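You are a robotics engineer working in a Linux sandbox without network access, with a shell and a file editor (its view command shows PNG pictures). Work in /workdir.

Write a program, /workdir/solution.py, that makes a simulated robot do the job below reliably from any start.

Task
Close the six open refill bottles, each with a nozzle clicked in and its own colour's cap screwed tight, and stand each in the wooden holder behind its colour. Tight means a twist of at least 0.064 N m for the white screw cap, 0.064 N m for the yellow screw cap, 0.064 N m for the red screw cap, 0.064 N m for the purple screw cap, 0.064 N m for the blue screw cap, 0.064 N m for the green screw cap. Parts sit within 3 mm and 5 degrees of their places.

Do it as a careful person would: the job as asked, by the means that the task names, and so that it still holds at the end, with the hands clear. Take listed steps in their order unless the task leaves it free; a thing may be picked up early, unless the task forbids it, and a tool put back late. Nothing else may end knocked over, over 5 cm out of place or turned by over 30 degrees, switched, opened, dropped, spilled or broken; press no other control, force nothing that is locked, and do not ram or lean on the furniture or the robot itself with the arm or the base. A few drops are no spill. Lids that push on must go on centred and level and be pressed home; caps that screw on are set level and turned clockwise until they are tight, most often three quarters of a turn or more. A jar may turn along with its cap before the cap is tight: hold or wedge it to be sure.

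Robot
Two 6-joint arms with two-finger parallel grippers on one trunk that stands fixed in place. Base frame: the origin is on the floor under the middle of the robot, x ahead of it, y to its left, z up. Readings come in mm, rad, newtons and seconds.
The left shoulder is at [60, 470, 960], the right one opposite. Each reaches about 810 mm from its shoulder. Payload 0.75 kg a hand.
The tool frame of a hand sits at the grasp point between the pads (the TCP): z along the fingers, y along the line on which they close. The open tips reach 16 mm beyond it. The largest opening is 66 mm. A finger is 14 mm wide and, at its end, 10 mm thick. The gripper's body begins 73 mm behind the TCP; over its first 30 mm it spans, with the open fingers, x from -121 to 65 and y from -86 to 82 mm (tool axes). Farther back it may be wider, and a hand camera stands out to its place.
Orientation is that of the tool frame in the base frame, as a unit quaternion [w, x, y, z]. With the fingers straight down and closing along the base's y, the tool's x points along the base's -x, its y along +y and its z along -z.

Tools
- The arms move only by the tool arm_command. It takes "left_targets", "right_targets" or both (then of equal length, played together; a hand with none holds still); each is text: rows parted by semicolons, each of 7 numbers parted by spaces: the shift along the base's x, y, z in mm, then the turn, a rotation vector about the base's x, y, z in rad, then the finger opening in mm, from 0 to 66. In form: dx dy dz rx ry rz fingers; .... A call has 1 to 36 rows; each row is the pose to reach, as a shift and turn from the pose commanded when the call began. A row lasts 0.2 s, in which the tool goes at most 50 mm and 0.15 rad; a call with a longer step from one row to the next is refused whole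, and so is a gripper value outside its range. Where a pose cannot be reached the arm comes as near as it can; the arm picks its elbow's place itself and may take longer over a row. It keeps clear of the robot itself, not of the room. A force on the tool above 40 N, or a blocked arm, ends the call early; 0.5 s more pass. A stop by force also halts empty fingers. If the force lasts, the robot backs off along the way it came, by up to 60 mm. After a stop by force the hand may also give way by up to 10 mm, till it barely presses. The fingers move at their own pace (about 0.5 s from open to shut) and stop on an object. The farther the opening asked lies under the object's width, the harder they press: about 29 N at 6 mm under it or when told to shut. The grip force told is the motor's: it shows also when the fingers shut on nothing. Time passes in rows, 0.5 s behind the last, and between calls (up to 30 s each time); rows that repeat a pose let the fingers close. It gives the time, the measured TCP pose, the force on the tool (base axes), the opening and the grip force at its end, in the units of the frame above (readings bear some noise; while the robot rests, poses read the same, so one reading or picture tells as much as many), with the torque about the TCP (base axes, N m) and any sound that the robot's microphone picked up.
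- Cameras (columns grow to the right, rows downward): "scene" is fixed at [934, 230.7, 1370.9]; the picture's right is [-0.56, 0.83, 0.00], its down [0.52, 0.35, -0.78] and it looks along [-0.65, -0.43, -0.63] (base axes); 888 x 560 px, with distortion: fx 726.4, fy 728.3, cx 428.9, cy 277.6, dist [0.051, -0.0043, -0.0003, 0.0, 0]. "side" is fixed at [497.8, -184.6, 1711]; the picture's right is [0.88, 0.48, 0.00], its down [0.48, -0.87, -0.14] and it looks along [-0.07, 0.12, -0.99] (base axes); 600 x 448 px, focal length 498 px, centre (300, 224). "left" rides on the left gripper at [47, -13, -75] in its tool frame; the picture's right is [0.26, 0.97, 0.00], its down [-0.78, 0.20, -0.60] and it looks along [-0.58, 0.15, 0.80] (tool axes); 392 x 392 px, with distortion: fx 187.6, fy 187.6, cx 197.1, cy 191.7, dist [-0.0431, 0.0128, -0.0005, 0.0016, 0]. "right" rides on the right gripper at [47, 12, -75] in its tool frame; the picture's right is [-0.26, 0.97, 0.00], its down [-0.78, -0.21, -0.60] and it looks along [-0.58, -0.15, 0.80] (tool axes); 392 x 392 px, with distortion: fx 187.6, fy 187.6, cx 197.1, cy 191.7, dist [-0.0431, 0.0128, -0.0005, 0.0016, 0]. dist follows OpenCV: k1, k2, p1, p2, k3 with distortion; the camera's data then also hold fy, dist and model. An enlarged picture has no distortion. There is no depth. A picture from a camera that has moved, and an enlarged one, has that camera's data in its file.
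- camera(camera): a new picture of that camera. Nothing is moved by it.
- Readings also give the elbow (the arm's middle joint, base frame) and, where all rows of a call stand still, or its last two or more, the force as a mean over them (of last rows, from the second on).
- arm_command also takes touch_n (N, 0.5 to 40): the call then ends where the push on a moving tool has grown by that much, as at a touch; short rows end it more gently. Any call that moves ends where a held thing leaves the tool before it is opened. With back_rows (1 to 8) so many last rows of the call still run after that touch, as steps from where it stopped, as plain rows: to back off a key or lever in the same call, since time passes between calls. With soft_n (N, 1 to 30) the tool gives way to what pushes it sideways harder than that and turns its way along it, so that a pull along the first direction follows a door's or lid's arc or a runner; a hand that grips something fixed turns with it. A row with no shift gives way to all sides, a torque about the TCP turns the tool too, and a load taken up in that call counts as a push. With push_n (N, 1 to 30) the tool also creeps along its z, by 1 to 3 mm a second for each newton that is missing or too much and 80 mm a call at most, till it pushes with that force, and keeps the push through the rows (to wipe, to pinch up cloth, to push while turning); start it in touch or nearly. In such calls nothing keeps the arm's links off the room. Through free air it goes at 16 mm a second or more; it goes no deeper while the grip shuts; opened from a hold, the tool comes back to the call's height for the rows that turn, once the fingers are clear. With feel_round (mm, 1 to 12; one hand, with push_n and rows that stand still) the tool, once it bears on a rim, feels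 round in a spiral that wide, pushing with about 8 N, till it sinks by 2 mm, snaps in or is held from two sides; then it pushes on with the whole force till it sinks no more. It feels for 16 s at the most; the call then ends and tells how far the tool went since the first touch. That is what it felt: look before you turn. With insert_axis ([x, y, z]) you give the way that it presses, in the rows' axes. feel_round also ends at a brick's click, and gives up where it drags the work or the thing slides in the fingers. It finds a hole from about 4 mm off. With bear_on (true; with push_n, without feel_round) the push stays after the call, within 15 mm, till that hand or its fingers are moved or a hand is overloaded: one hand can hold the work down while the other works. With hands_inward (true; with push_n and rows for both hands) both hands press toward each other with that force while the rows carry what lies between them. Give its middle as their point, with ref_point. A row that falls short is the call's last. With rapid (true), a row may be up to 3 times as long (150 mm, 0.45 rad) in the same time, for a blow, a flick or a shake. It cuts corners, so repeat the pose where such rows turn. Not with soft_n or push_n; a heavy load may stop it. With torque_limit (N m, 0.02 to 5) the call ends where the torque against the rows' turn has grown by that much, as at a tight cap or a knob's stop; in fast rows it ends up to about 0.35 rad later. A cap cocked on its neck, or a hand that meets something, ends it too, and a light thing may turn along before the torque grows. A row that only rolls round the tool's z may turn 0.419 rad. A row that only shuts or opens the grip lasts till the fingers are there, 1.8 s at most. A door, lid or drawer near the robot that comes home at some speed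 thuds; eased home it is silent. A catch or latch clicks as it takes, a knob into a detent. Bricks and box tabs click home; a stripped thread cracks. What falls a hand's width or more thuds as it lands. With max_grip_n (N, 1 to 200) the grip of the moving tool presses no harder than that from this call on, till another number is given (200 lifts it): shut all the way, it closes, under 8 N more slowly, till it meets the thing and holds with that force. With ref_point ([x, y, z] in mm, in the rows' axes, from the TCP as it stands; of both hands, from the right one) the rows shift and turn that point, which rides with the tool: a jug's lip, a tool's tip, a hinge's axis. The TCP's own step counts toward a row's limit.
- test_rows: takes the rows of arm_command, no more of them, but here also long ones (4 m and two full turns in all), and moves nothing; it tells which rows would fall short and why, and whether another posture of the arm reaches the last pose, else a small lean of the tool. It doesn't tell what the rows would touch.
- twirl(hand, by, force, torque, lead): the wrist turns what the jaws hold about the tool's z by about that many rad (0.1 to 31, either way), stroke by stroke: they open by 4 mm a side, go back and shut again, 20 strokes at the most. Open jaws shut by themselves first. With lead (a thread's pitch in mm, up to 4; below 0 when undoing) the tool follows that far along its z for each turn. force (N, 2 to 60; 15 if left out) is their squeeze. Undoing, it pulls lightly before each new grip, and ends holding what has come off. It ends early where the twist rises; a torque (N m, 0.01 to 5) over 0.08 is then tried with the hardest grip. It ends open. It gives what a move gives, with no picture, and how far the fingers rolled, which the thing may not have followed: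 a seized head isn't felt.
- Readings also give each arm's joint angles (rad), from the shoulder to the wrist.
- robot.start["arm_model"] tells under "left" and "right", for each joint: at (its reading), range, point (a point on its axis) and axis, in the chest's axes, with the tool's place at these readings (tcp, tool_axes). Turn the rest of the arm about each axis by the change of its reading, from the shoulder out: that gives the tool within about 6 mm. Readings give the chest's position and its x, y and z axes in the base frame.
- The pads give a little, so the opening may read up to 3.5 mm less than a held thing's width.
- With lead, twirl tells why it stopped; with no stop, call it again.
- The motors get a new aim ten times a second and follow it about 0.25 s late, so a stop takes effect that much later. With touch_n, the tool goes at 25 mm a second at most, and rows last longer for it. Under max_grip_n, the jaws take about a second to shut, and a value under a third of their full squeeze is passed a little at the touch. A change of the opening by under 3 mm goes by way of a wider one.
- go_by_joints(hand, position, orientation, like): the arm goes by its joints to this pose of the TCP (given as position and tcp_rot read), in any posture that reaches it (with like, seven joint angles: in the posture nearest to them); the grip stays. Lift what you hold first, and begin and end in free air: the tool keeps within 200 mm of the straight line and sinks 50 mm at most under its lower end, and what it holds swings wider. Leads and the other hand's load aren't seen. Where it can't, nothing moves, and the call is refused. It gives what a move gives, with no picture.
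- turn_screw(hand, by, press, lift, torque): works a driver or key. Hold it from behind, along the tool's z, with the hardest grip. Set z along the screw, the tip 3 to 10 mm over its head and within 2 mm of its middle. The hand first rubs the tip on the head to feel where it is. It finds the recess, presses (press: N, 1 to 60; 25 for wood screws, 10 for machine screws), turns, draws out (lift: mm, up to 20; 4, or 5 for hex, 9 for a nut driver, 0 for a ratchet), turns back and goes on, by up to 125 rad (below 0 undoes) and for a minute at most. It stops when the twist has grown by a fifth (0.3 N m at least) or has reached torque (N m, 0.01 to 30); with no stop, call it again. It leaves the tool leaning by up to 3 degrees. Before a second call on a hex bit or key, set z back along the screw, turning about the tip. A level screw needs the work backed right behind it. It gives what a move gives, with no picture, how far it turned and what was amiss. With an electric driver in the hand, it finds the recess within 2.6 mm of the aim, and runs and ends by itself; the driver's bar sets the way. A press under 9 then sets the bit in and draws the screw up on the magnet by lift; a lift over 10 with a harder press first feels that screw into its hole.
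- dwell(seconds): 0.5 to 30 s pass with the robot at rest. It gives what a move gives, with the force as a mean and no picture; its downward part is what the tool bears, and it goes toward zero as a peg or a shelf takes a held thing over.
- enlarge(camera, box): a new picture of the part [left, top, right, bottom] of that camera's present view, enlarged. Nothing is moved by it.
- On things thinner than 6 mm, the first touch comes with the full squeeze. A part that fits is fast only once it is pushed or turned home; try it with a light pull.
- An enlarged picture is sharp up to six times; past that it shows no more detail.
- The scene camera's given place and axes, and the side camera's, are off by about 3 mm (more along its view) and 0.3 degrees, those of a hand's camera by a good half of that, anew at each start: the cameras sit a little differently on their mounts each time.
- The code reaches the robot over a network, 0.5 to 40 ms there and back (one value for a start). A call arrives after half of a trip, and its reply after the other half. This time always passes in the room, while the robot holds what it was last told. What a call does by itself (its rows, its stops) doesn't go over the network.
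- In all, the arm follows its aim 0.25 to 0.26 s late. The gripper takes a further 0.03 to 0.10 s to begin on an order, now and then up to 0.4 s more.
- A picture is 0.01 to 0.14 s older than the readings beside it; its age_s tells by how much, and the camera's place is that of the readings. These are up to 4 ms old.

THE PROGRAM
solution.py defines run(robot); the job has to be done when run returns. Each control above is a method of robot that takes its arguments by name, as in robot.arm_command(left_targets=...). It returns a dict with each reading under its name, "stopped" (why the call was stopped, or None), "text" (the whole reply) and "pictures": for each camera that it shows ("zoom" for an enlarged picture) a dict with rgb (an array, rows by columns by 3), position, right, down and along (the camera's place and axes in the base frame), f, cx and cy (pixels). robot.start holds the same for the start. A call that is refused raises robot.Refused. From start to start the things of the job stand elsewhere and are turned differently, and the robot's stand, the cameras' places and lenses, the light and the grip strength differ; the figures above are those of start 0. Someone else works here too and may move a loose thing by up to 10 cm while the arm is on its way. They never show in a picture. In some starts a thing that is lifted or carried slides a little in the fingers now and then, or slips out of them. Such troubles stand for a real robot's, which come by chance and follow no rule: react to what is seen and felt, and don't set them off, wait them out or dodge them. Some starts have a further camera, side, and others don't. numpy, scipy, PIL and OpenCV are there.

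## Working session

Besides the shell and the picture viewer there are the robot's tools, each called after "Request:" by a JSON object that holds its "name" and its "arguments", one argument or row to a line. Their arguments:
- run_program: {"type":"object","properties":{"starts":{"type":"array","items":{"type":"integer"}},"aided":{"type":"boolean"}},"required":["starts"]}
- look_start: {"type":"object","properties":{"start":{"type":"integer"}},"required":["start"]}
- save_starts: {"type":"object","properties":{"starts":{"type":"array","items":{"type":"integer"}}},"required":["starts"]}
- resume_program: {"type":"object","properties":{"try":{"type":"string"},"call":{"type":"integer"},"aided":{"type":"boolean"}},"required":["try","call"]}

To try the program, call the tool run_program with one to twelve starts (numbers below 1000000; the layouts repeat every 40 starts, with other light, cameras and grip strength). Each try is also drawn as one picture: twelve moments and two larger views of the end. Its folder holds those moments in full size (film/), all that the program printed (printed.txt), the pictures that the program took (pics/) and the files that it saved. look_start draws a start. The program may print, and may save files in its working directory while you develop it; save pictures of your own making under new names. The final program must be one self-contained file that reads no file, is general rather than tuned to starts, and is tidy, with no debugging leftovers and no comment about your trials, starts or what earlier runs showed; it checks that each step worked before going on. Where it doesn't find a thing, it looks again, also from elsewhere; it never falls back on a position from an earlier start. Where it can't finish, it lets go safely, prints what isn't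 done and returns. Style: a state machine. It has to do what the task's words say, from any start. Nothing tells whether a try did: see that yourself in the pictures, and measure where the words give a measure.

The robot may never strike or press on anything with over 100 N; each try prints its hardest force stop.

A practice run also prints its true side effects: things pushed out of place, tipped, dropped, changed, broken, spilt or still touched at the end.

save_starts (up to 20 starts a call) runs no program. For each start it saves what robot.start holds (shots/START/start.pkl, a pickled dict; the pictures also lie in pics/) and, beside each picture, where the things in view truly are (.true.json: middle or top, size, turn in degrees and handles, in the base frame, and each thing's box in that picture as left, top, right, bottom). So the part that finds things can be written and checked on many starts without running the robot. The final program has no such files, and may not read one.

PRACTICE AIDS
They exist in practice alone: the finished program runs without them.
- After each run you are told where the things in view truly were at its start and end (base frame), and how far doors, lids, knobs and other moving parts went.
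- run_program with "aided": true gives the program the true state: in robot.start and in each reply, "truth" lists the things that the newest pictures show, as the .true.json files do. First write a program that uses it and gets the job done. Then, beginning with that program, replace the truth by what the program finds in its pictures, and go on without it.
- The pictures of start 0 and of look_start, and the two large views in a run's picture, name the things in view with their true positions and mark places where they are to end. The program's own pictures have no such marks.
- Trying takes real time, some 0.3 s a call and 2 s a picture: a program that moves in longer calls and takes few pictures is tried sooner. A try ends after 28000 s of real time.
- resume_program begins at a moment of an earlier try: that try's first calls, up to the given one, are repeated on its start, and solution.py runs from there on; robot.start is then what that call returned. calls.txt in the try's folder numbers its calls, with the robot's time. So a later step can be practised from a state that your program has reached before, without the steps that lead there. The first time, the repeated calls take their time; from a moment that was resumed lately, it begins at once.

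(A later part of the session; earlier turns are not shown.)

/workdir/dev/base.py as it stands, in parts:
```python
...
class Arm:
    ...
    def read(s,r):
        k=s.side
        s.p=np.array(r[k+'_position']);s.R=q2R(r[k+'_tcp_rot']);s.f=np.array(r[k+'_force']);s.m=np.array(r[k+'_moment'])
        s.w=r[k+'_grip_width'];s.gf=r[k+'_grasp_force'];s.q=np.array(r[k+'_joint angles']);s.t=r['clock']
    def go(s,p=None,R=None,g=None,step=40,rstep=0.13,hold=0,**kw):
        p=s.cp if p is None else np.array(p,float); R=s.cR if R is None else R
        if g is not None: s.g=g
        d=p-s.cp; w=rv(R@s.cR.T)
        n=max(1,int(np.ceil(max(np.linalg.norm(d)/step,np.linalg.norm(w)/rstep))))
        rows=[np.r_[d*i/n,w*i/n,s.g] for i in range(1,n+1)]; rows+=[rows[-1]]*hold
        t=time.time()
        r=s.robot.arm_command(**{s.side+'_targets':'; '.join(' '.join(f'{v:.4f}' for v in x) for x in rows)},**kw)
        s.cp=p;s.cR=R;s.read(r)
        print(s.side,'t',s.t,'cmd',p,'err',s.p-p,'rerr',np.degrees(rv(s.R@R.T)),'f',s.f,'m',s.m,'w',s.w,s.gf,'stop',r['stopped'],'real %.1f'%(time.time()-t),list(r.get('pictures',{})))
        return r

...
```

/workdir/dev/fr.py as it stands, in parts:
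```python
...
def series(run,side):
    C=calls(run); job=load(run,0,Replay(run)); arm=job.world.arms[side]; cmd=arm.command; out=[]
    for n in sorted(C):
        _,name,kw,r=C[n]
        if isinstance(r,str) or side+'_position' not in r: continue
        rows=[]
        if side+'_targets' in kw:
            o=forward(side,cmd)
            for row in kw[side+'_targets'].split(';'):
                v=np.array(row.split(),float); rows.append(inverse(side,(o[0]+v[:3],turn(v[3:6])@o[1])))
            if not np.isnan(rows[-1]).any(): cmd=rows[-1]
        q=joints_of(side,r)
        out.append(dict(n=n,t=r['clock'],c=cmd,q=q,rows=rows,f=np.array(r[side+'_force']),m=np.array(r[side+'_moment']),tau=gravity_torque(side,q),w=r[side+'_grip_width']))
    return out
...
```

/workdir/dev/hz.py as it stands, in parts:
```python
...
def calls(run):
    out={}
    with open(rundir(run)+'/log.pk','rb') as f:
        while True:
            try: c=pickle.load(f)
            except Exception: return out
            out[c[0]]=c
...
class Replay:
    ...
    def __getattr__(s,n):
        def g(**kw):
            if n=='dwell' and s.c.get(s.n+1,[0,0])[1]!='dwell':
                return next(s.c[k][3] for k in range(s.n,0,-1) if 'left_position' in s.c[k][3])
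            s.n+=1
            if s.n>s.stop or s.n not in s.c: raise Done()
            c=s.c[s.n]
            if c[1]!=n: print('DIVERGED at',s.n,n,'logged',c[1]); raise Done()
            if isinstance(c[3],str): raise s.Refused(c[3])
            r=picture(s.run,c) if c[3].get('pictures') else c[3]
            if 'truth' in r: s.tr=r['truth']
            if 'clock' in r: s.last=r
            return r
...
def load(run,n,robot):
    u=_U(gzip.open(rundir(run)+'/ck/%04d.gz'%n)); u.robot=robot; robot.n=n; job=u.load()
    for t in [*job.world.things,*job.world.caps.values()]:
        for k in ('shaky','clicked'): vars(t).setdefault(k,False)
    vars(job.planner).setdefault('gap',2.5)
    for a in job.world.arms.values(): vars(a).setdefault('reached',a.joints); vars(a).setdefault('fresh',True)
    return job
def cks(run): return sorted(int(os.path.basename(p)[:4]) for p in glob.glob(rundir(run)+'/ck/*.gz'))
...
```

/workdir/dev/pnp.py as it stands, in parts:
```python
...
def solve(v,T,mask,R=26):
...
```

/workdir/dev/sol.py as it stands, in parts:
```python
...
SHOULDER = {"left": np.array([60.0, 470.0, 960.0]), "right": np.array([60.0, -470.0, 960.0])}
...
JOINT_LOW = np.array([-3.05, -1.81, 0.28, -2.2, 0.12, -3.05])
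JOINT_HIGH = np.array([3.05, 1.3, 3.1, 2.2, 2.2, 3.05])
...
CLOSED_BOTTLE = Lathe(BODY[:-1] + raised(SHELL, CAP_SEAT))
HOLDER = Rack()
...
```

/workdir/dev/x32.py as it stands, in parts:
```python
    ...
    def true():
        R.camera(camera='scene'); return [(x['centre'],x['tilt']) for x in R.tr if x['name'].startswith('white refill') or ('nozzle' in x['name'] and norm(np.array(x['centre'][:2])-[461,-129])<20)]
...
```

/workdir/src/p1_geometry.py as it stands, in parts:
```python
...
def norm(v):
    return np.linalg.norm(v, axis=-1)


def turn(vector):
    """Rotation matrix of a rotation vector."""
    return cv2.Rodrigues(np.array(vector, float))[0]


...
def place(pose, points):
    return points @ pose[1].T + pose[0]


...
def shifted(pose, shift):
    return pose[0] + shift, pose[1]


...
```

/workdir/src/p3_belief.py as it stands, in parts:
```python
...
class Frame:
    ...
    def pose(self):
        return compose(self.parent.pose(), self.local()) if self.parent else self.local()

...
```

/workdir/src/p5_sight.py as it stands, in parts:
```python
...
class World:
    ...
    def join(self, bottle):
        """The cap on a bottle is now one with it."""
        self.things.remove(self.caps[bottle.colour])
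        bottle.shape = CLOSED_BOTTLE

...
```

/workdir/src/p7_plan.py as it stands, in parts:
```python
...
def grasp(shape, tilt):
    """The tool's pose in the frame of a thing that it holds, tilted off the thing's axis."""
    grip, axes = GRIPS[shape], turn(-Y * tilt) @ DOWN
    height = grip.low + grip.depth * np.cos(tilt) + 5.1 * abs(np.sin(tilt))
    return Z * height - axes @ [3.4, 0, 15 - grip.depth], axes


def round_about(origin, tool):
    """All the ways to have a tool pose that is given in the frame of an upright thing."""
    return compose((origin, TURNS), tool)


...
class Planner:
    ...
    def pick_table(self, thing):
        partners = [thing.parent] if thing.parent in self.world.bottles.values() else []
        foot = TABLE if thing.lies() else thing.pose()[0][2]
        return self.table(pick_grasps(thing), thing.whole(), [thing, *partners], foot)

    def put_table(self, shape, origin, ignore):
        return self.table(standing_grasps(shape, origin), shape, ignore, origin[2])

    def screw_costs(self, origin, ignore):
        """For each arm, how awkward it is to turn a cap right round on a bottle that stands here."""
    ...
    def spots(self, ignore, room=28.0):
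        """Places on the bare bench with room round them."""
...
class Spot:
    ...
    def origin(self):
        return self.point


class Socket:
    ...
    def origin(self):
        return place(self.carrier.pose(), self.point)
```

View /workdir/runs/036_start61/film.png

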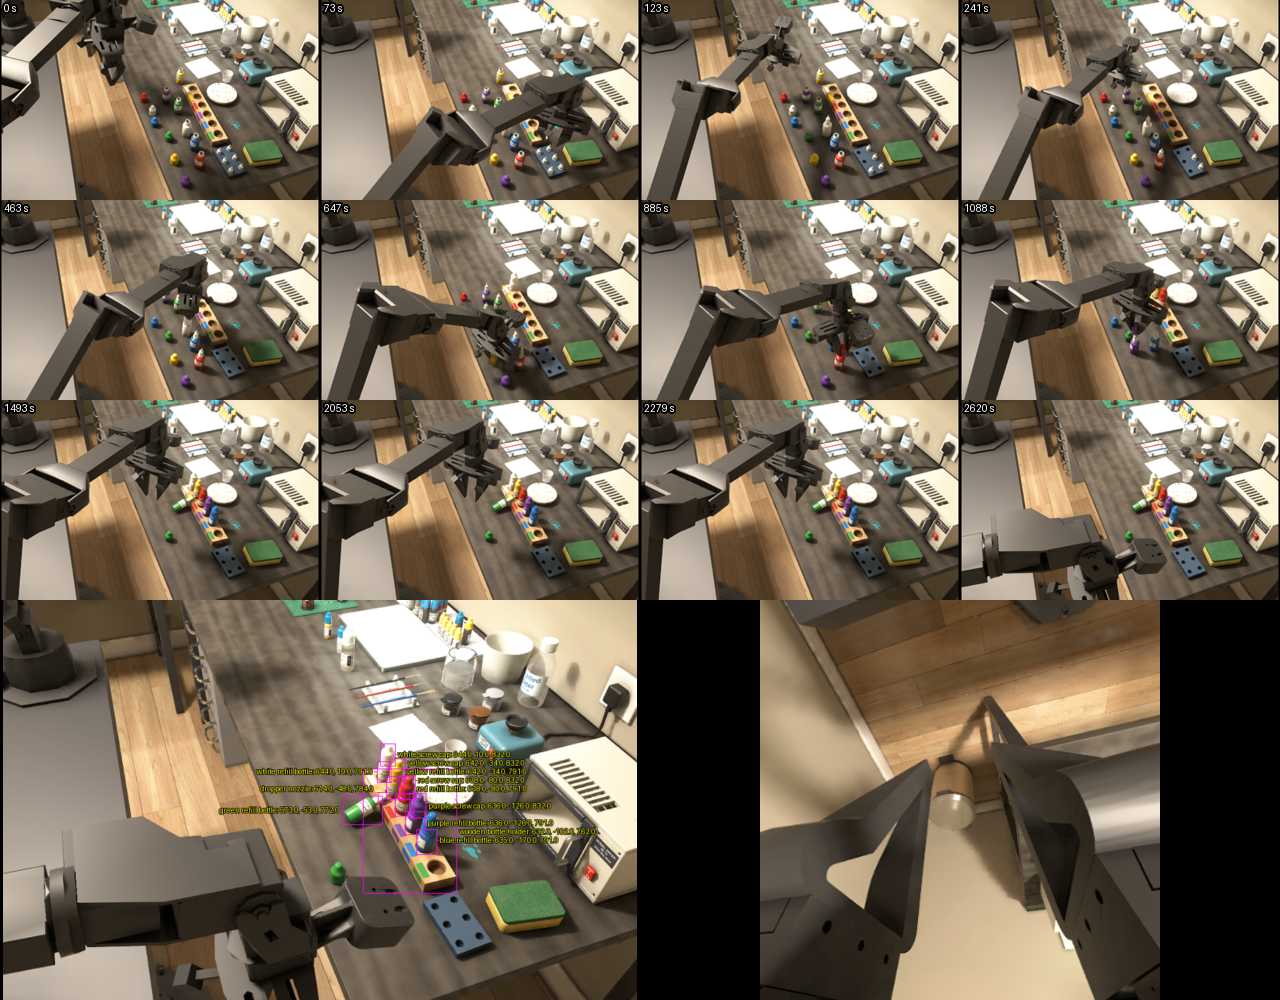

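View /workdir/runs/036_start50/film.png

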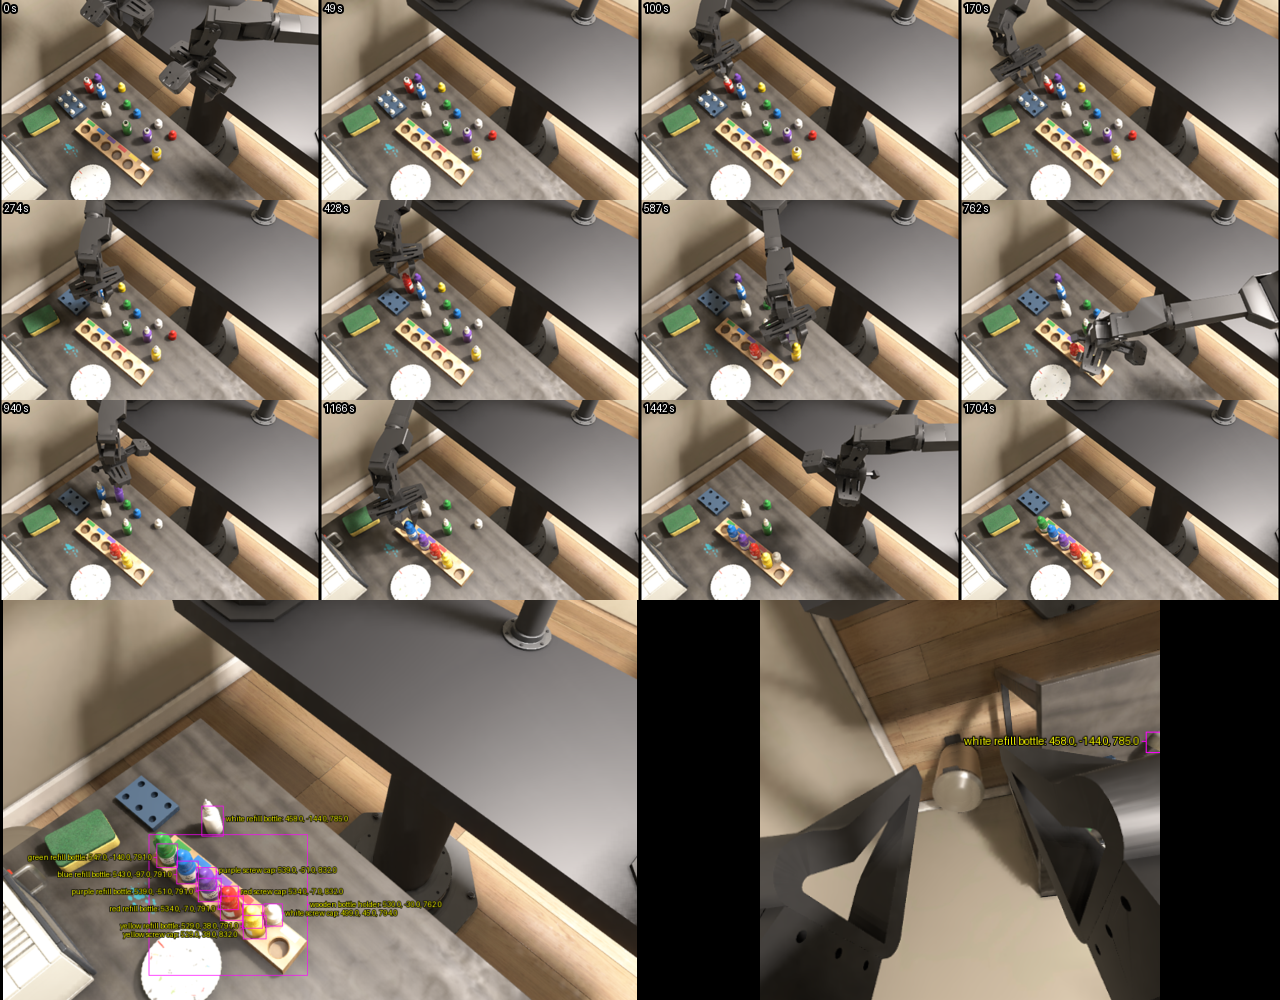

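```bash
cd /workdir/dev; cat > slips.py <<'E'
import sys,glob,re
from hz import *
for d in sorted(glob.glob('/workdir/runs/0[23]*_start*')):
    run=d.split('/')[-1].replace('start','')
    if not os.path.exists(d+'/log.pk') or not os.path.exists(d+'/printed.txt'): continue
    if len(sys.argv)>1 and not any(run.startswith(a) for a in sys.argv[1:]): continue
    ns=[(int(l.split()[0]),l.strip()) for l in open(d+'/printed.txt') if 'slipped' in l and l.split()[0].isdigit()]
    if not ns: continue
    C=calls(run)
    for n,l in ns:
        print(run,l)
        for k in range(n-6,n):
            c=C.get(k)
            if c and c[1]=='arm_command' and not isinstance(c[3],str):
                side='left' if 'left_targets' in c[2] else 'right'
                r=c[3]; print('   ',k,'rows',c[2][side+'_targets'].count(';')+1,'t',r['clock'],np.array(r[side+'_position']),'w',r[side+'_grip_width'],r[side+'_grasp_force'],(r['stopped'] or '')[:60],'thud' in r['text'])
E
python3 slips.py
```

```text
029_2 758 Trouble: the red bottle slipped out of the fingers.
    753 rows 2 t 851.7 [ 344.7 -301.   849.9] w 43.9 0.1  False
    755 rows 1 t 852.8 [ 340.4 -303.8  824.9] w 43.9 0.1  False
    757 rows 1 t 854.0 [ 340.7 -304.2  823.6] w 24.0 32.8  False
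029_3 451 Trouble: the purple cap slipped out of the fingers.
    446 rows 1 t 498.8 [ 381.3 -288.5  769.6] w 44.5 0.1  False
    447 rows 1 t 499.6 [ 382.6 -290.1  771.2] w 44.5 0.1  False
    448 rows 1 t 500.3 [ 382.8 -288.7  770.6] w 44.5 0.1  False
    449 rows 1 t 501.8 [ 383.7 -288.1  770.5] w 24.2 26.4  False
    450 rows 5 t 503.9 [ 381.7 -287.3  901.8] w 0.1 21.1 stopped in row 5 (right hand): the held thing left the tool; False
031_57 489 Trouble: the white bottle slipped out of the fingers.
    483 rows 1 t 766.3 [ 405.4 -228.4  828.3] w 43.8 0.1  False
    485 rows 1 t 768.1 [ 405.7 -227.3  827.3] w 43.8 0.1  False
    486 rows 1 t 768.8 [ 406.3 -228.2  830. ] w 43.8 0.1  False
    487 rows 1 t 769.8 [ 406.4 -228.2  830.3] w 24.1 33.0  False
    488 rows 5 t 771.4 [ 402.6 -228.3  950.7] w 0.0 26.2  False
036_50 1006 Trouble: the white cap slipped out of the fingers.
    1000 rows 1 t 1199.0 [359.6  14.1 772.2] w 44.3 0.0  False
    1001 rows 1 t 1200.0 [358.9  13.7 772.3] w 24.5 20.1  False
    1002 rows 5 t 1201.6 [358.1  12.1 901.5] w 24.9 0.1  False
    1004 rows 36 t 1202.8 [358.8  12.5 903.4] w 0.0 14.6 stopped in row 2 (right hand): the held thing left the tool; True
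    1005 rows 1 t 1203.5 [358.7  12.5 903.3] w 0.0 14.7  False
036_58 757 Trouble: the red bottle slipped out of the fingers.
    751 rows 2 t 876.4 [282.2  -0.8 846.5] w 44.3 0.1  False
    753 rows 1 t 877.8 [283.2  -2.2 823.6] w 44.3 0.3  False
    755 rows 1 t 879.2 [283.3  -1.8 821.3] w 24.0 25.1  False
    756 rows 6 t 881.0 [282.7  -1.3 954.1] w 0.0 19.8  False
036_61 1356 Trouble: the green bottle slipped out of the fingers.
    1350 rows 1 t 1435.9 [551.5 -60.4 820.9] w 34.1 0.0  False
    1351 rows 1 t 1436.7 [552.4 -59.  825.9] w 34.1 0.0  False
    1353 rows 1 t 1437.8 [553.6 -57.2 828.7] w 14.2 33.2  False
    1354 rows 5 t 1439.8 [552.5 -56.3 949.8] w 0.0 25.7 stopped in row 5 (right hand): the held thing left the tool; False
    1355 rows 1 t 1440.5 [552.4 -56.4 949.6] w 0.0 25.6  False
036_72 1138 Trouble: the white bottle slipped out of the fingers.
    1132 rows 2 t 1285.6 [ 434.3 -122.5  856.5] w 44.0 0.0  False
    1134 rows 1 t 1286.5 [ 433.  -120.4  829.7] w 44.0 0.0  False
    1136 rows 1 t 1287.6 [ 433.2 -121.4  827. ] w 23.9 32.9  False
    1137 rows 6 t 1289.4 [ 427.9 -120.9  961.3] w 0.0 24.8  False
```

```bash
cd /workdir/dev; cat > p53.py <<'E'
from hz import *
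R=Replay('036_53'); print(cks('036_53')[-12:])
job=load('036_53',1286,R); P=job.planner; W=job.world
b=W.bottles['yellow']; c=W.caps['yellow']; hole=job.holes['yellow']
print(b.pose()[0],c.pose()[0],hole.origin(),'marks x',P.marks[:,0].min(),P.marks[:,0].max())
picks=P.pick_table(b); cp=P.pick_table(c); sh=P.put_table(CLOSED_BOTTLE,hole.origin(),[b,c])
def show(t): return ' | '.join(''.join('.' if np.isinf(v) else str(min(9,int(v))) for v in row) for row in t.min(2))
print('picks  ',show(picks)); print('cap    ',show(cp)); print('shelves',show(sh))
for s in [b.pose()[0]]+P.spots([b]):
    print(s[:2].round(),P.screw_costs(s,[b]).round(1),show(P.put_table(CLOSED_BOTTLE,s,[b])))
E
python3 p53.py
```

```text
[1102, 1103, 1117, 1147, 1148, 1179, 1208, 1238, 1251, 1286, 1287, 1293]
[527.22  39.8  750.05] [ 496.31 -248.21  750.09] [641.73   1.78 755.95] marks x 456.0432 662.03284
picks   ......21100.....0011223.... | ......2112........11223....
cap     ........................... | .........00000000011.......
shelves ........................... | ...........................
[527.  40.] [inf inf] ......21100.....0011223.... | ......211.........11223....
[474.  -4.] [inf inf] ......21100.....0011223.... | ......211000...00011223....
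[518.  -4.] [inf inf] ......21102......011233.... | ......21100.....1011223....
[496.  18.] [inf inf] ......211001....0011223.... | ......21100.....1011223....
[496. -26.] [inf inf] ......21112......011233.... | ......211000...00011223....
[474. -48.] [inf inf] ......2111.......111234.... | ......2110000.000011223....
[540. -26.] [inf inf] ......211.........11234.... | ......21100.....1011223....
[518.  40.] [inf inf] ......211001....0011223.... | ......2111.......211223....
[518. -48.] [inf inf] ......211.........11234.... | ......211000...00011223....
[496. -70.] [inf inf] ......211.........11234.... | ......2110000.000011233....
[474. -92.] [inf 0.3] ......221.........11234.... | ......21100000000011233....
[496.  84.] [inf inf] ......2110000.000011223.... | ......211.........11233....
[540. -70.] [inf inf] ......22...........2234.... | ......211000...10011233....
[474. 106.] [0.2 inf] ......21100000000011223.... | ......212.........11223....
[518. -92.] [inf inf] ......32...........2234.... | ......2110000.100011233....
[540.  84.] [inf inf] ......211000...00011223.... | ......21...........123.....
[ 496. -114.] [inf 0.3] ......32...........2234.... | ......21100000000011233....
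[ 474. -136.] [inf 0.2] ......32............234.... | ......21100000000011233....
[ 540. -114.] [inf inf] ........................... | ......2110000..00011233....
[562. 106.] [inf inf] ......211000...00011223.... | ...........................
[ 518. -136.] [inf 0.3] ........................... | ......21100000000011233....
[ 496. -158.] [inf 0.3] ........................... | ......21100000000011233....
[ 474. -180.] [inf 0.3] ........................... | ......21100000000011233....
[ 540. -158.] [inf 0.6] ........................... | ......21100001000011233....
[ 518. -180.] [inf 0.3] ........................... | ......21100000000011233....
[ 496. -202.] [inf 0.3] ........................... | ......21100000000011233....
[ 540. -202.] [inf 0.3] ........................... | ......21100000000011233....
[ 540. -246.] [inf 0.2] ........................... | ......21100000000011233....
[ 496. -290.] [inf 0.2] ........................... | ......21100000000011233....
[ 540. -290.] [inf 0.2] ........................... | ......21100000000011223....
[ 518. -312.] [inf 0.2] ........................... | ......21100000000011233....
[ 496. -334.] [inf 0.2] ........................... | ......21100000000011233....
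```

View /workdir/runs/036_start53/film.png

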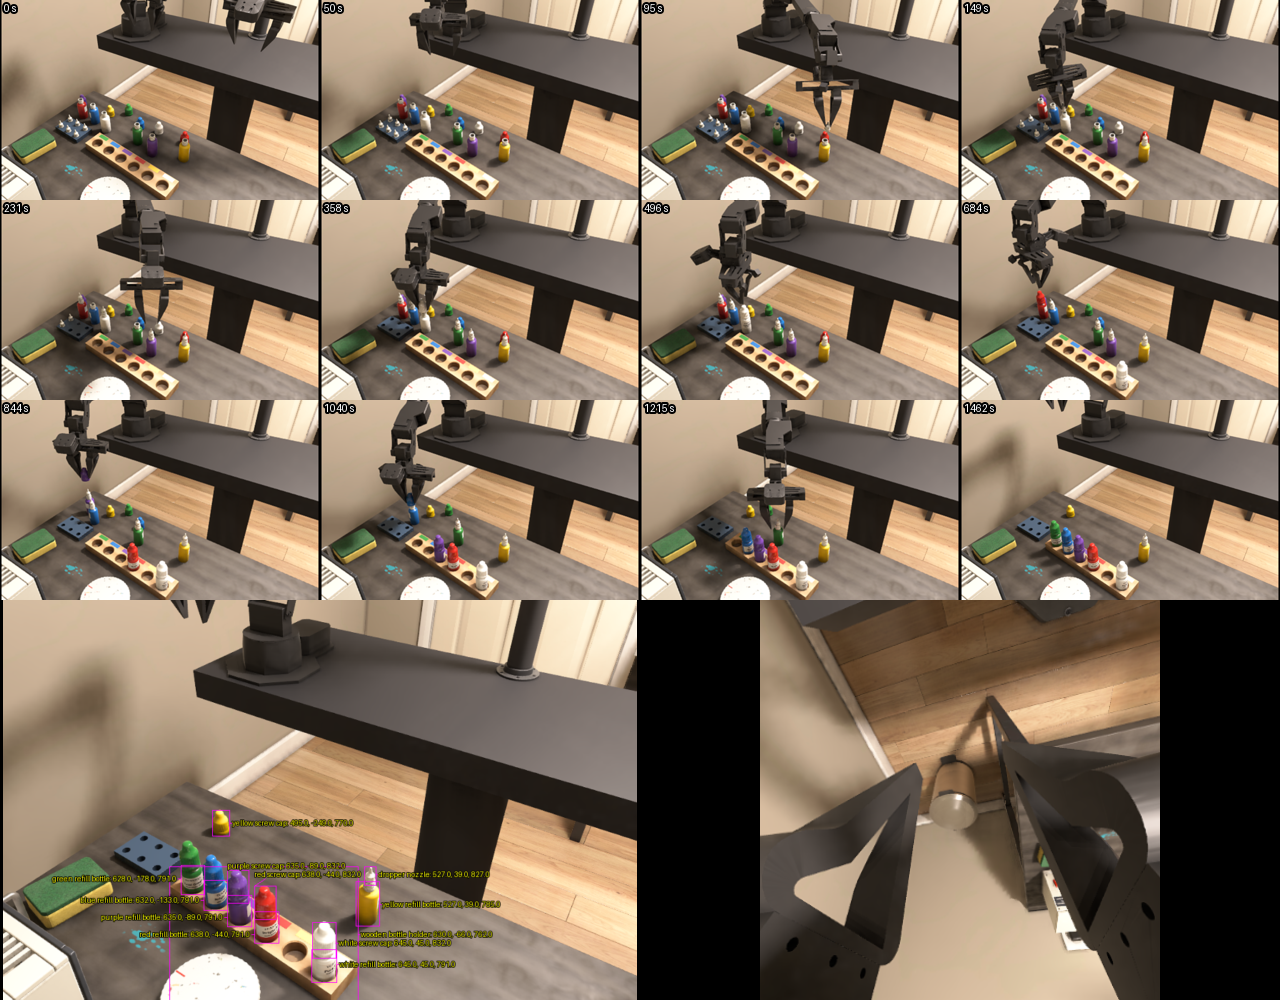

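```bash
cd /workdir/dev; cat > p53b.py <<'E'
from hz import *
import json
for s in range(40):
    f=glob.glob(f'/workdir/shots/{s}/pics/*scene*.true.json')+glob.glob(f'/workdir/shots/{s}/*scene*.true.json')
    t=json.load(open(f[0])); t=t if isinstance(t,list) else t.get('things',t)
    h=[x for x in t if 'holder' in x['name']]
    if not h: print(s,'no holder'); continue
    h=h[0]; c=np.array(h['centre']); yaw=np.radians(h['yaw'])
    best=None
    for a in (yaw,yaw+np.pi/2,yaw+np.pi,yaw-np.pi/2):
        if np.cos(a)>0.7: best=a
    holes=place((c,turn(Z*best)),HOLDER.holes)
    d=[min(norm((p-S)[:2]) for S in SHOULDER.values()) for p in holes]
    print(s,c,h['yaw'],np.round(d))
R=Replay('036_53')
job=load('036_53',1286,R); P=job.planner; W=job.world
hole=job.holes['yellow']
for arm in W.arms.values():
  print(arm.side,arm.belief.mean[arm.errors])
  for tilt in np.radians(np.arange(-80,81,4)):
    poses=round_about(hole.origin(),grasp(CLOSED_BOTTLE,tilt))
    q=arm.solve(poses,-0.1); r=arm.solve(shifted(poses,Z*116),-0.1); r2=arm.solve(shifted(poses,Z*40),-0.1)
    m=np.minimum(q-JOINT_LOW,JOINT_HIGH-q).min(1); m2=np.minimum(r-JOINT_LOW,JOINT_HIGH-r).min(1)
    if np.isfinite(m).any():
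        for k in np.argsort(-np.nan_to_num(m,nan=-9))[:2]: print(round(np.degrees(tilt)),k,q[k],r[k],m[k].round(2),m2[k].round(2))
E
python3 p53b.py; python3 - <<'E'
import pickle
s=pickle.load(open('/workdir/shots/0/start.pkl','rb'))
for j in s['arm_model']['right']['joints'] if 'joints' in s['arm_model']['right'] else s['arm_model']['right'].items(): print(j)
E
```

```text
0 [582. -60. 762.] -92.0 [603. 627. 654. 683. 704. 676.]
1 [483.  59. 762.] -86.0 [604. 634. 611. 577. 546. 516.]
2 [435. -97. 762.] -92.0 [458. 486. 517. 550. 584. 596.]
3 [527. -26. 762.] -87.0 [583. 608. 635. 664. 635. 604.]
4 [529.  12. 762.] -94.0 [596. 627. 659. 646. 619. 594.]
5 [532. -18. 762.] -89.0 [588. 614. 643. 667. 636. 606.]
6 [490.  54. 762.] -90.0 [600. 631. 618. 587. 558. 531.]
7 [493. -20. 762.] -90.0 [554. 582. 613. 641. 609. 579.]
8 [515.   4. 762.] -91.0 [584. 614. 645. 640. 610. 583.]
9 [591. -30. 762.] -91.0 [627. 653. 680. 709. 691. 664.]
10 [530. -29. 762.] -84.0 [589. 611. 636. 663. 637. 604.]
11 [586.   5. 762.] -93.0 [639. 667. 697. 693. 667. 643.]
12 [480. -45. 762.] -91.0 [527. 555. 586. 618. 619. 588.]
13 [629. -66. 762.] -94.0 [638. 662. 689. 717. 746. 721.]
14 [486. -88. 762.] -91.0 [507. 533. 562. 592. 624. 622.]
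15 [571. -14. 762.] -93.0 [616. 644. 674. 694. 667. 642.]
16 [484. -39. 762.] -91.0 [533. 562. 593. 625. 617. 586.]
17 [ 477. -134.  762.] -93.0 [473. 498. 525. 555. 587. 620.]
18 [427.  51. 762.] -95.0 [547. 583. 577. 546. 517. 491.]
19 [530.  62. 762.] -91.0 [633. 664. 642. 613. 586. 562.]
20 [541. -77. 762.] -88.0 [566. 588. 613. 640. 669. 650.]
21 [ 633. -103.  762.] -94.0 [625. 648. 672. 699. 727. 746.]
22 [542. -76. 762.] -90.0 [563. 587. 613. 642. 672. 653.]
23 [487. -96. 762.] -90.0 [506. 531. 558. 587. 618. 627.]
24 [513.  44. 762.] -90.0 [610. 640. 642. 611. 582. 556.]
25 [486. -57. 762.] -90.0 [526. 553. 582. 613. 631. 599.]
26 [542. -73. 762.] -90.0 [565. 589. 615. 644. 674. 651.]
27 [426.  58. 762.] -90.0 [558. 592. 572. 539. 507. 478.]
28 [474. -63. 762.] -83.0 [525. 547. 572. 599. 621. 585.]
29 [ 471. -154.  762.] -92.0 [460. 483. 509. 538. 568. 600.]
30 [577.  67. 762.] -86.0 [680. 707. 675. 645. 617. 591.]
31 [578.  45. 762.] -86.0 [667. 693. 690. 659. 630. 603.]
32 [524. -22. 762.] -88.0 [581. 607. 635. 664. 631. 601.]
33 [531. -94. 762.] -92.0 [541. 566. 593. 622. 653. 660.]
34 [ 524. -150.  762.] -92.0 [510. 531. 555. 582. 611. 641.]
35 [426. -56. 762.] -91.0 [477. 507. 540. 574. 591. 558.]
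36 [483.  48. 762.] -90.0 [590. 622. 618. 586. 557. 529.]
37 [424. -29. 762.] -87.0 [500. 529. 560. 593. 566. 531.]
38 [517. -73. 762.] -89.0 [545. 569. 596. 625. 655. 631.]
39 [428. -91. 762.] -87.0 [464. 490. 518. 548. 580. 580.]
left [ 0.02 -0.01  0.01 -0.09 -0.01 -0.02 -0.06  3.73 -2.27 -0.   -0.    0.01]
-80 10 [-0.58  1.24  0.85 -2.01  0.58 -0.85] [-0.58  0.99  0.94 -1.76  0.52 -1.14] 0.06 0.31
-80 14 [-0.87  1.3   0.72  1.97  0.66  1.08] [-0.87  1.05  0.82  1.78  0.63  1.32] 0.0 0.25
-76 10 [-0.58  1.21  0.85 -1.86  0.52 -0.99] [-0.58  0.98  0.91 -1.55  0.48 -1.34] 0.09 0.32
-76 14 [-0.87  1.27  0.72  1.83  0.63  1.2 ] [-0.87  1.04  0.79  1.6   0.62  1.49] 0.03 0.26
-72 10 [-0.59  1.19  0.84 -1.68  0.48 -1.16] [-0.59  0.98  0.87 -1.31  0.48 -1.58] 0.11 0.32
-72 13 [-0.8   1.16  0.92  2.1   0.38  1.01] [-0.8   0.94  0.95  1.59  0.34  1.55] 0.1 0.22
-68 13 [-0.8   1.14  0.89  1.82  0.33  1.29] [-0.8   0.94  0.89  1.25  0.36  1.89] 0.16 0.24
-68 10 [-0.59  1.18  0.81 -1.45  0.45 -1.39] [-0.59  0.98  0.81 -1.07  0.5  -1.82] 0.12 0.32
-64 13 [-0.8   1.14  0.85  1.47  0.32  1.64] [-0.8   0.95  0.83  0.96  0.42  2.18] 0.16 0.3
-64 10 [-0.6   1.18  0.77 -1.2   0.45 -1.64] [-0.6   0.99  0.74 -0.84  0.55 -2.04] 0.12 0.31
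-60 13 [-0.79  1.14  0.8   1.12  0.35  1.99] [-0.79  0.97  0.74  0.74  0.51  2.4 ] 0.16 0.33
-60 10 [-0.6   1.19  0.71 -0.94  0.49 -1.89] [-0.6   1.02  0.64 -0.65  0.63 -2.23] 0.11 0.28
-56 11 [-0.66  1.13  0.78 -0.47  0.32 -2.47] [-0.66  0.98  0.69 -0.24  0.55 -2.72] 0.17 0.32
-56 13 [-0.79  1.16  0.72  0.84  0.43  2.27] [-0.79  1.01  0.62  0.58  0.63  2.56] 0.14 0.29
-52 11 [-0.67  1.16  0.68 -0.29  0.44 -2.65] [-0.67  1.04  0.53 -0.15  0.71 -2.81] 0.14 0.24
-52 13 [-0.78  1.19  0.62  0.63  0.53  2.47] [-0.78  1.09  0.42  0.47  0.8   2.68] 0.11 0.14
-48 11 [-0.67  1.2   0.55 -0.17  0.59 -2.77] [nan nan nan nan nan nan] 0.1 nan
-48 13 [-0.78  1.25  0.45  0.49  0.68  2.62] [nan nan nan nan nan nan] 0.05 nan
-44 12 [-0.72  1.29  0.34  0.16  0.76  3.06] [nan nan nan nan nan nan] -0.01 nan
-44 0 [nan nan nan nan nan nan] [nan nan nan nan nan nan] nan nan
48 27 [-0.72  1.22  0.5   0.18  0.6  -0.1 ] [nan nan nan nan nan nan] 0.08 nan
48 26 [-0.67  1.24  0.45 -0.15  0.65  0.35] [nan nan nan nan nan nan] 0.06 nan
52 27 [-0.73  1.16  0.66  0.22  0.43 -0.14] [-0.73  1.06  0.47  0.17  0.72 -0.09] 0.14 0.19
52 26 [-0.67  1.17  0.63 -0.26  0.48  0.45] [-0.67  1.09  0.41 -0.13  0.77  0.31] 0.13 0.13
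56 27 [-0.73  1.13  0.77  0.3   0.29 -0.22] [-0.73  0.98  0.66  0.2   0.54 -0.12] 0.17 0.32
56 26 [-0.67  1.14  0.74 -0.42  0.35  0.62] [-0.67  1.    0.62 -0.21  0.59  0.39] 0.16 0.3
60 28 [-0.79  1.15  0.76  1.05  0.37 -1.09] [-0.79  0.99  0.69  0.7   0.54 -0.7 ] 0.15 0.31
60 26 [-0.66  1.12  0.82 -0.73  0.25  0.92] [-0.66  0.96  0.75 -0.33  0.44  0.51] 0.13 0.32
64 28 [-0.79  1.14  0.83  1.4   0.33 -1.43] [-0.79  0.96  0.79  0.9   0.44 -0.9 ] 0.16 0.32
64 25 [-0.6   1.18  0.74 -1.15  0.46  1.45] [-0.6   1.    0.7  -0.8   0.57  1.05] 0.12 0.3
68 28 [-0.8   1.14  0.87  1.76  0.33 -1.79] [-0.8   0.94  0.87  1.18  0.37 -1.18] 0.16 0.25
68 25 [-0.59  1.18  0.79 -1.41  0.45  1.71] [-0.59  0.98  0.78 -1.02  0.51  1.27] 0.12 0.32
72 28 [-0.8   1.15  0.91  2.06  0.37 -2.09] [-0.8   0.94  0.92  1.52  0.34 -1.52] 0.14 0.22
72 25 [-0.59  1.19  0.83 -1.65  0.48  1.94] [-0.59  0.98  0.84 -1.27  0.48  1.52] 0.11 0.32
76 25 [-0.59  1.2   0.84 -1.84  0.52  2.13] [-0.59  0.98  0.89 -1.51  0.48  1.76] 0.1 0.32
76 29 [-0.87  1.26  0.72  1.82  0.62 -1.91] [-0.87  1.04  0.77  1.57  0.62 -1.62] 0.04 0.26
80 25 [-0.58  1.23  0.85 -1.99  0.57  2.27] [-0.58  0.99  0.92 -1.73  0.51  1.97] 0.07 0.31
80 29 [-0.87  1.29  0.72  1.96  0.66 -2.05] [-0.87  1.04  0.81  1.75  0.63 -1.79] 0.01 0.26
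right [ 0.   -0.   -0.    0.   -0.02  0.04 -3.81  0.77 -1.71  0.    0.   -0.  ]
-80 20 [0.55 1.24 0.83 2.07 0.59 0.86] [0.55 0.99 0.92 1.83 0.53 1.14] 0.06 0.31
-80 16 [ 0.84  1.3   0.71 -1.87  0.67 -1.12] [ 0.84  1.05  0.81 -1.67  0.64 -1.36] 0.0 0.25
-76 20 [0.55 1.22 0.83 1.93 0.54 1.  ] [0.55 0.98 0.89 1.62 0.5  1.35] 0.08 0.32
-76 16 [ 0.83  1.27  0.71 -1.73  0.63 -1.24] [ 0.83  1.04  0.78 -1.5   0.63 -1.53] 0.03 0.26
-72 17 [ 0.77  1.15  0.91 -1.99  0.39 -1.05] [ 0.77  0.93  0.94 -1.47  0.35 -1.61] 0.15 0.23
-72 20 [0.55 1.2  0.82 1.74 0.5  1.18] [0.55 0.98 0.85 1.38 0.5  1.58] 0.1 0.32
-68 17 [ 0.76  1.14  0.88 -1.7   0.34 -1.34] [ 0.76  0.94  0.89 -1.13  0.38 -1.95] 0.16 0.26
-68 19 [0.62 1.12 0.93 1.96 0.24 1.06] [0.62 0.91 0.93 1.03 0.25 2.  ] 0.12 0.13
-64 17 [ 0.76  1.14  0.84 -1.34  0.34 -1.7 ] [ 0.76  0.95  0.82 -0.84  0.44 -2.23] 0.16 0.32
-64 20 [0.56 1.18 0.75 1.26 0.48 1.65] [0.56 1.   0.72 0.91 0.58 2.04] 0.12 0.3
-60 17 [ 0.76  1.14  0.78 -0.99  0.37 -2.05] [ 0.76  0.97  0.72 -0.63  0.53 -2.44] 0.16 0.33
-60 19 [0.63 1.12 0.84 0.87 0.26 2.14] [0.63 0.94 0.78 0.45 0.45 2.58] 0.14 0.33
-56 19 [0.63 1.13 0.76 0.55 0.35 2.46] [0.63 0.98 0.66 0.33 0.58 2.7 ] 0.17 0.32
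-56 17 [ 0.75  1.16  0.7  -0.72  0.45 -2.32] [ 0.75  1.02  0.6  -0.48  0.66 -2.6 ] 0.14 0.28
-52 19 [0.63 1.16 0.66 0.37 0.48 2.64] [0.63 1.05 0.49 0.24 0.75 2.79] 0.14 0.21
-52 17 [ 0.75  1.19  0.59 -0.52  0.56 -2.52] [ 0.75  1.11  0.37 -0.36  0.84 -2.72] 0.11 0.09
-48 19 [0.64 1.22 0.51 0.26 0.63 2.75] [nan nan nan nan nan nan] 0.08 nan
-48 17 [ 0.74  1.27  0.4  -0.38  0.72 -2.66] [nan nan nan nan nan nan] 0.03 nan
48 3 [ 0.69  1.24  0.45 -0.08  0.64  0.07] [nan nan nan nan nan nan] 0.06 nan
48 4 [ 0.64  1.27  0.39  0.24  0.7  -0.36] [nan nan nan nan nan nan] 0.03 nan
52 3 [ 0.69  1.16  0.63 -0.12  0.47  0.1 ] [ 0.69  1.08  0.42 -0.07  0.77  0.05] 0.14 0.14
52 4 [ 0.63  1.18  0.6   0.34  0.52 -0.47] [ 0.63  1.12  0.33  0.22  0.83 -0.32] 0.12 0.05
56 3 [ 0.69  1.13  0.75 -0.18  0.32  0.17] [ 0.69  0.99  0.63 -0.1   0.57  0.08] 0.17 0.31
56 4 [ 0.63  1.14  0.72  0.5   0.38 -0.63] [ 0.63  1.01  0.59  0.3   0.62 -0.41] 0.16 0.29
60 4 [ 0.63  1.12  0.8   0.79  0.28 -0.92] [ 0.63  0.96  0.73  0.42  0.48 -0.53] 0.16 0.34
60 2 [ 0.76  1.15  0.75 -0.93  0.39  1.03] [ 0.76  0.99  0.67 -0.59  0.56  0.65] 0.15 0.31
64 2 [ 0.76  1.14  0.82 -1.27  0.34  1.37] [ 0.76  0.96  0.78 -0.79  0.46  0.85] 0.16 0.34
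64 5 [ 0.56  1.19  0.72  1.21  0.48 -1.44] [ 0.56  1.01  0.67  0.87  0.6  -1.05] 0.11 0.29
68 2 [ 0.76  1.14  0.86 -1.64  0.34  1.74] [ 0.76  0.94  0.85 -1.06  0.39  1.13] 0.16 0.27
68 5 [ 0.56  1.18  0.77  1.47  0.47 -1.69] [ 0.56  0.99  0.76  1.09  0.53 -1.27] 0.12 0.31
72 2 [ 0.77  1.15  0.9  -1.95  0.38  2.05] [ 0.77  0.93  0.92 -1.4   0.36  1.47] 0.15 0.24
72 5 [ 0.55  1.19  0.81  1.71  0.49 -1.93] [ 0.55  0.98  0.83  1.33  0.5  -1.51] 0.11 0.32
76 5 [ 0.55  1.21  0.83  1.9   0.53 -2.12] [ 0.55  0.98  0.88  1.58  0.5  -1.75] 0.09 0.32
76 1 [ 0.83  1.26  0.71 -1.71  0.63  1.87] [ 0.83  1.04  0.76 -1.47  0.63  1.58] 0.04 0.26
80 5 [ 0.55  1.23  0.83  2.06  0.58 -2.27] [ 0.55  0.99  0.91  1.8   0.53 -1.96] 0.07 0.31
80 1 [ 0.84  1.29  0.71 -1.86  0.67  2.01] [ 0.84  1.04  0.8  -1.65  0.64  1.75] 0.01 0.26
('at', [0.8765, 0.10926, 0.0, 1.40324, -0.0014, 1.64305, 0.87284])
('range', [[-3.05433, 3.05433], [-1.81514, 1.22173], [0.0, 0.0], [0.03491, 3.10669], [-3.05433, 3.05433], [-1.8326, 2.19911], [-3.05433, 3.05433]])
('point', [[60.0, -470.0, -48.0], [60.0, -470.0, 0.0], [60.0, -470.0, 0.0], [118.8, -399.4, 291.7], [246.5, -245.9, 303.4], [310.4, -169.2, 309.2], [309.6, -170.4, 204.5]])
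('axis', [[0.0, 0.0, 1.0], [-0.7685, 0.6398, 0.0], [0.0, 0.0, 0.0], [-0.7685, 0.6398, 0.0], [0.6387, 0.7672, 0.0583], [-0.7685, 0.6399, -0.0014], [-0.0079, -0.0116, -0.9999]])
('slides', [False, False, False, False, False, False, False])
('tcp', [308.9, -171.5, 109.5])
('tool_axes', [[-1.0, -0.0028, 0.0071], [-0.0029, 0.9999, -0.0116], [-0.0071, -0.0116, -0.9999]])
```

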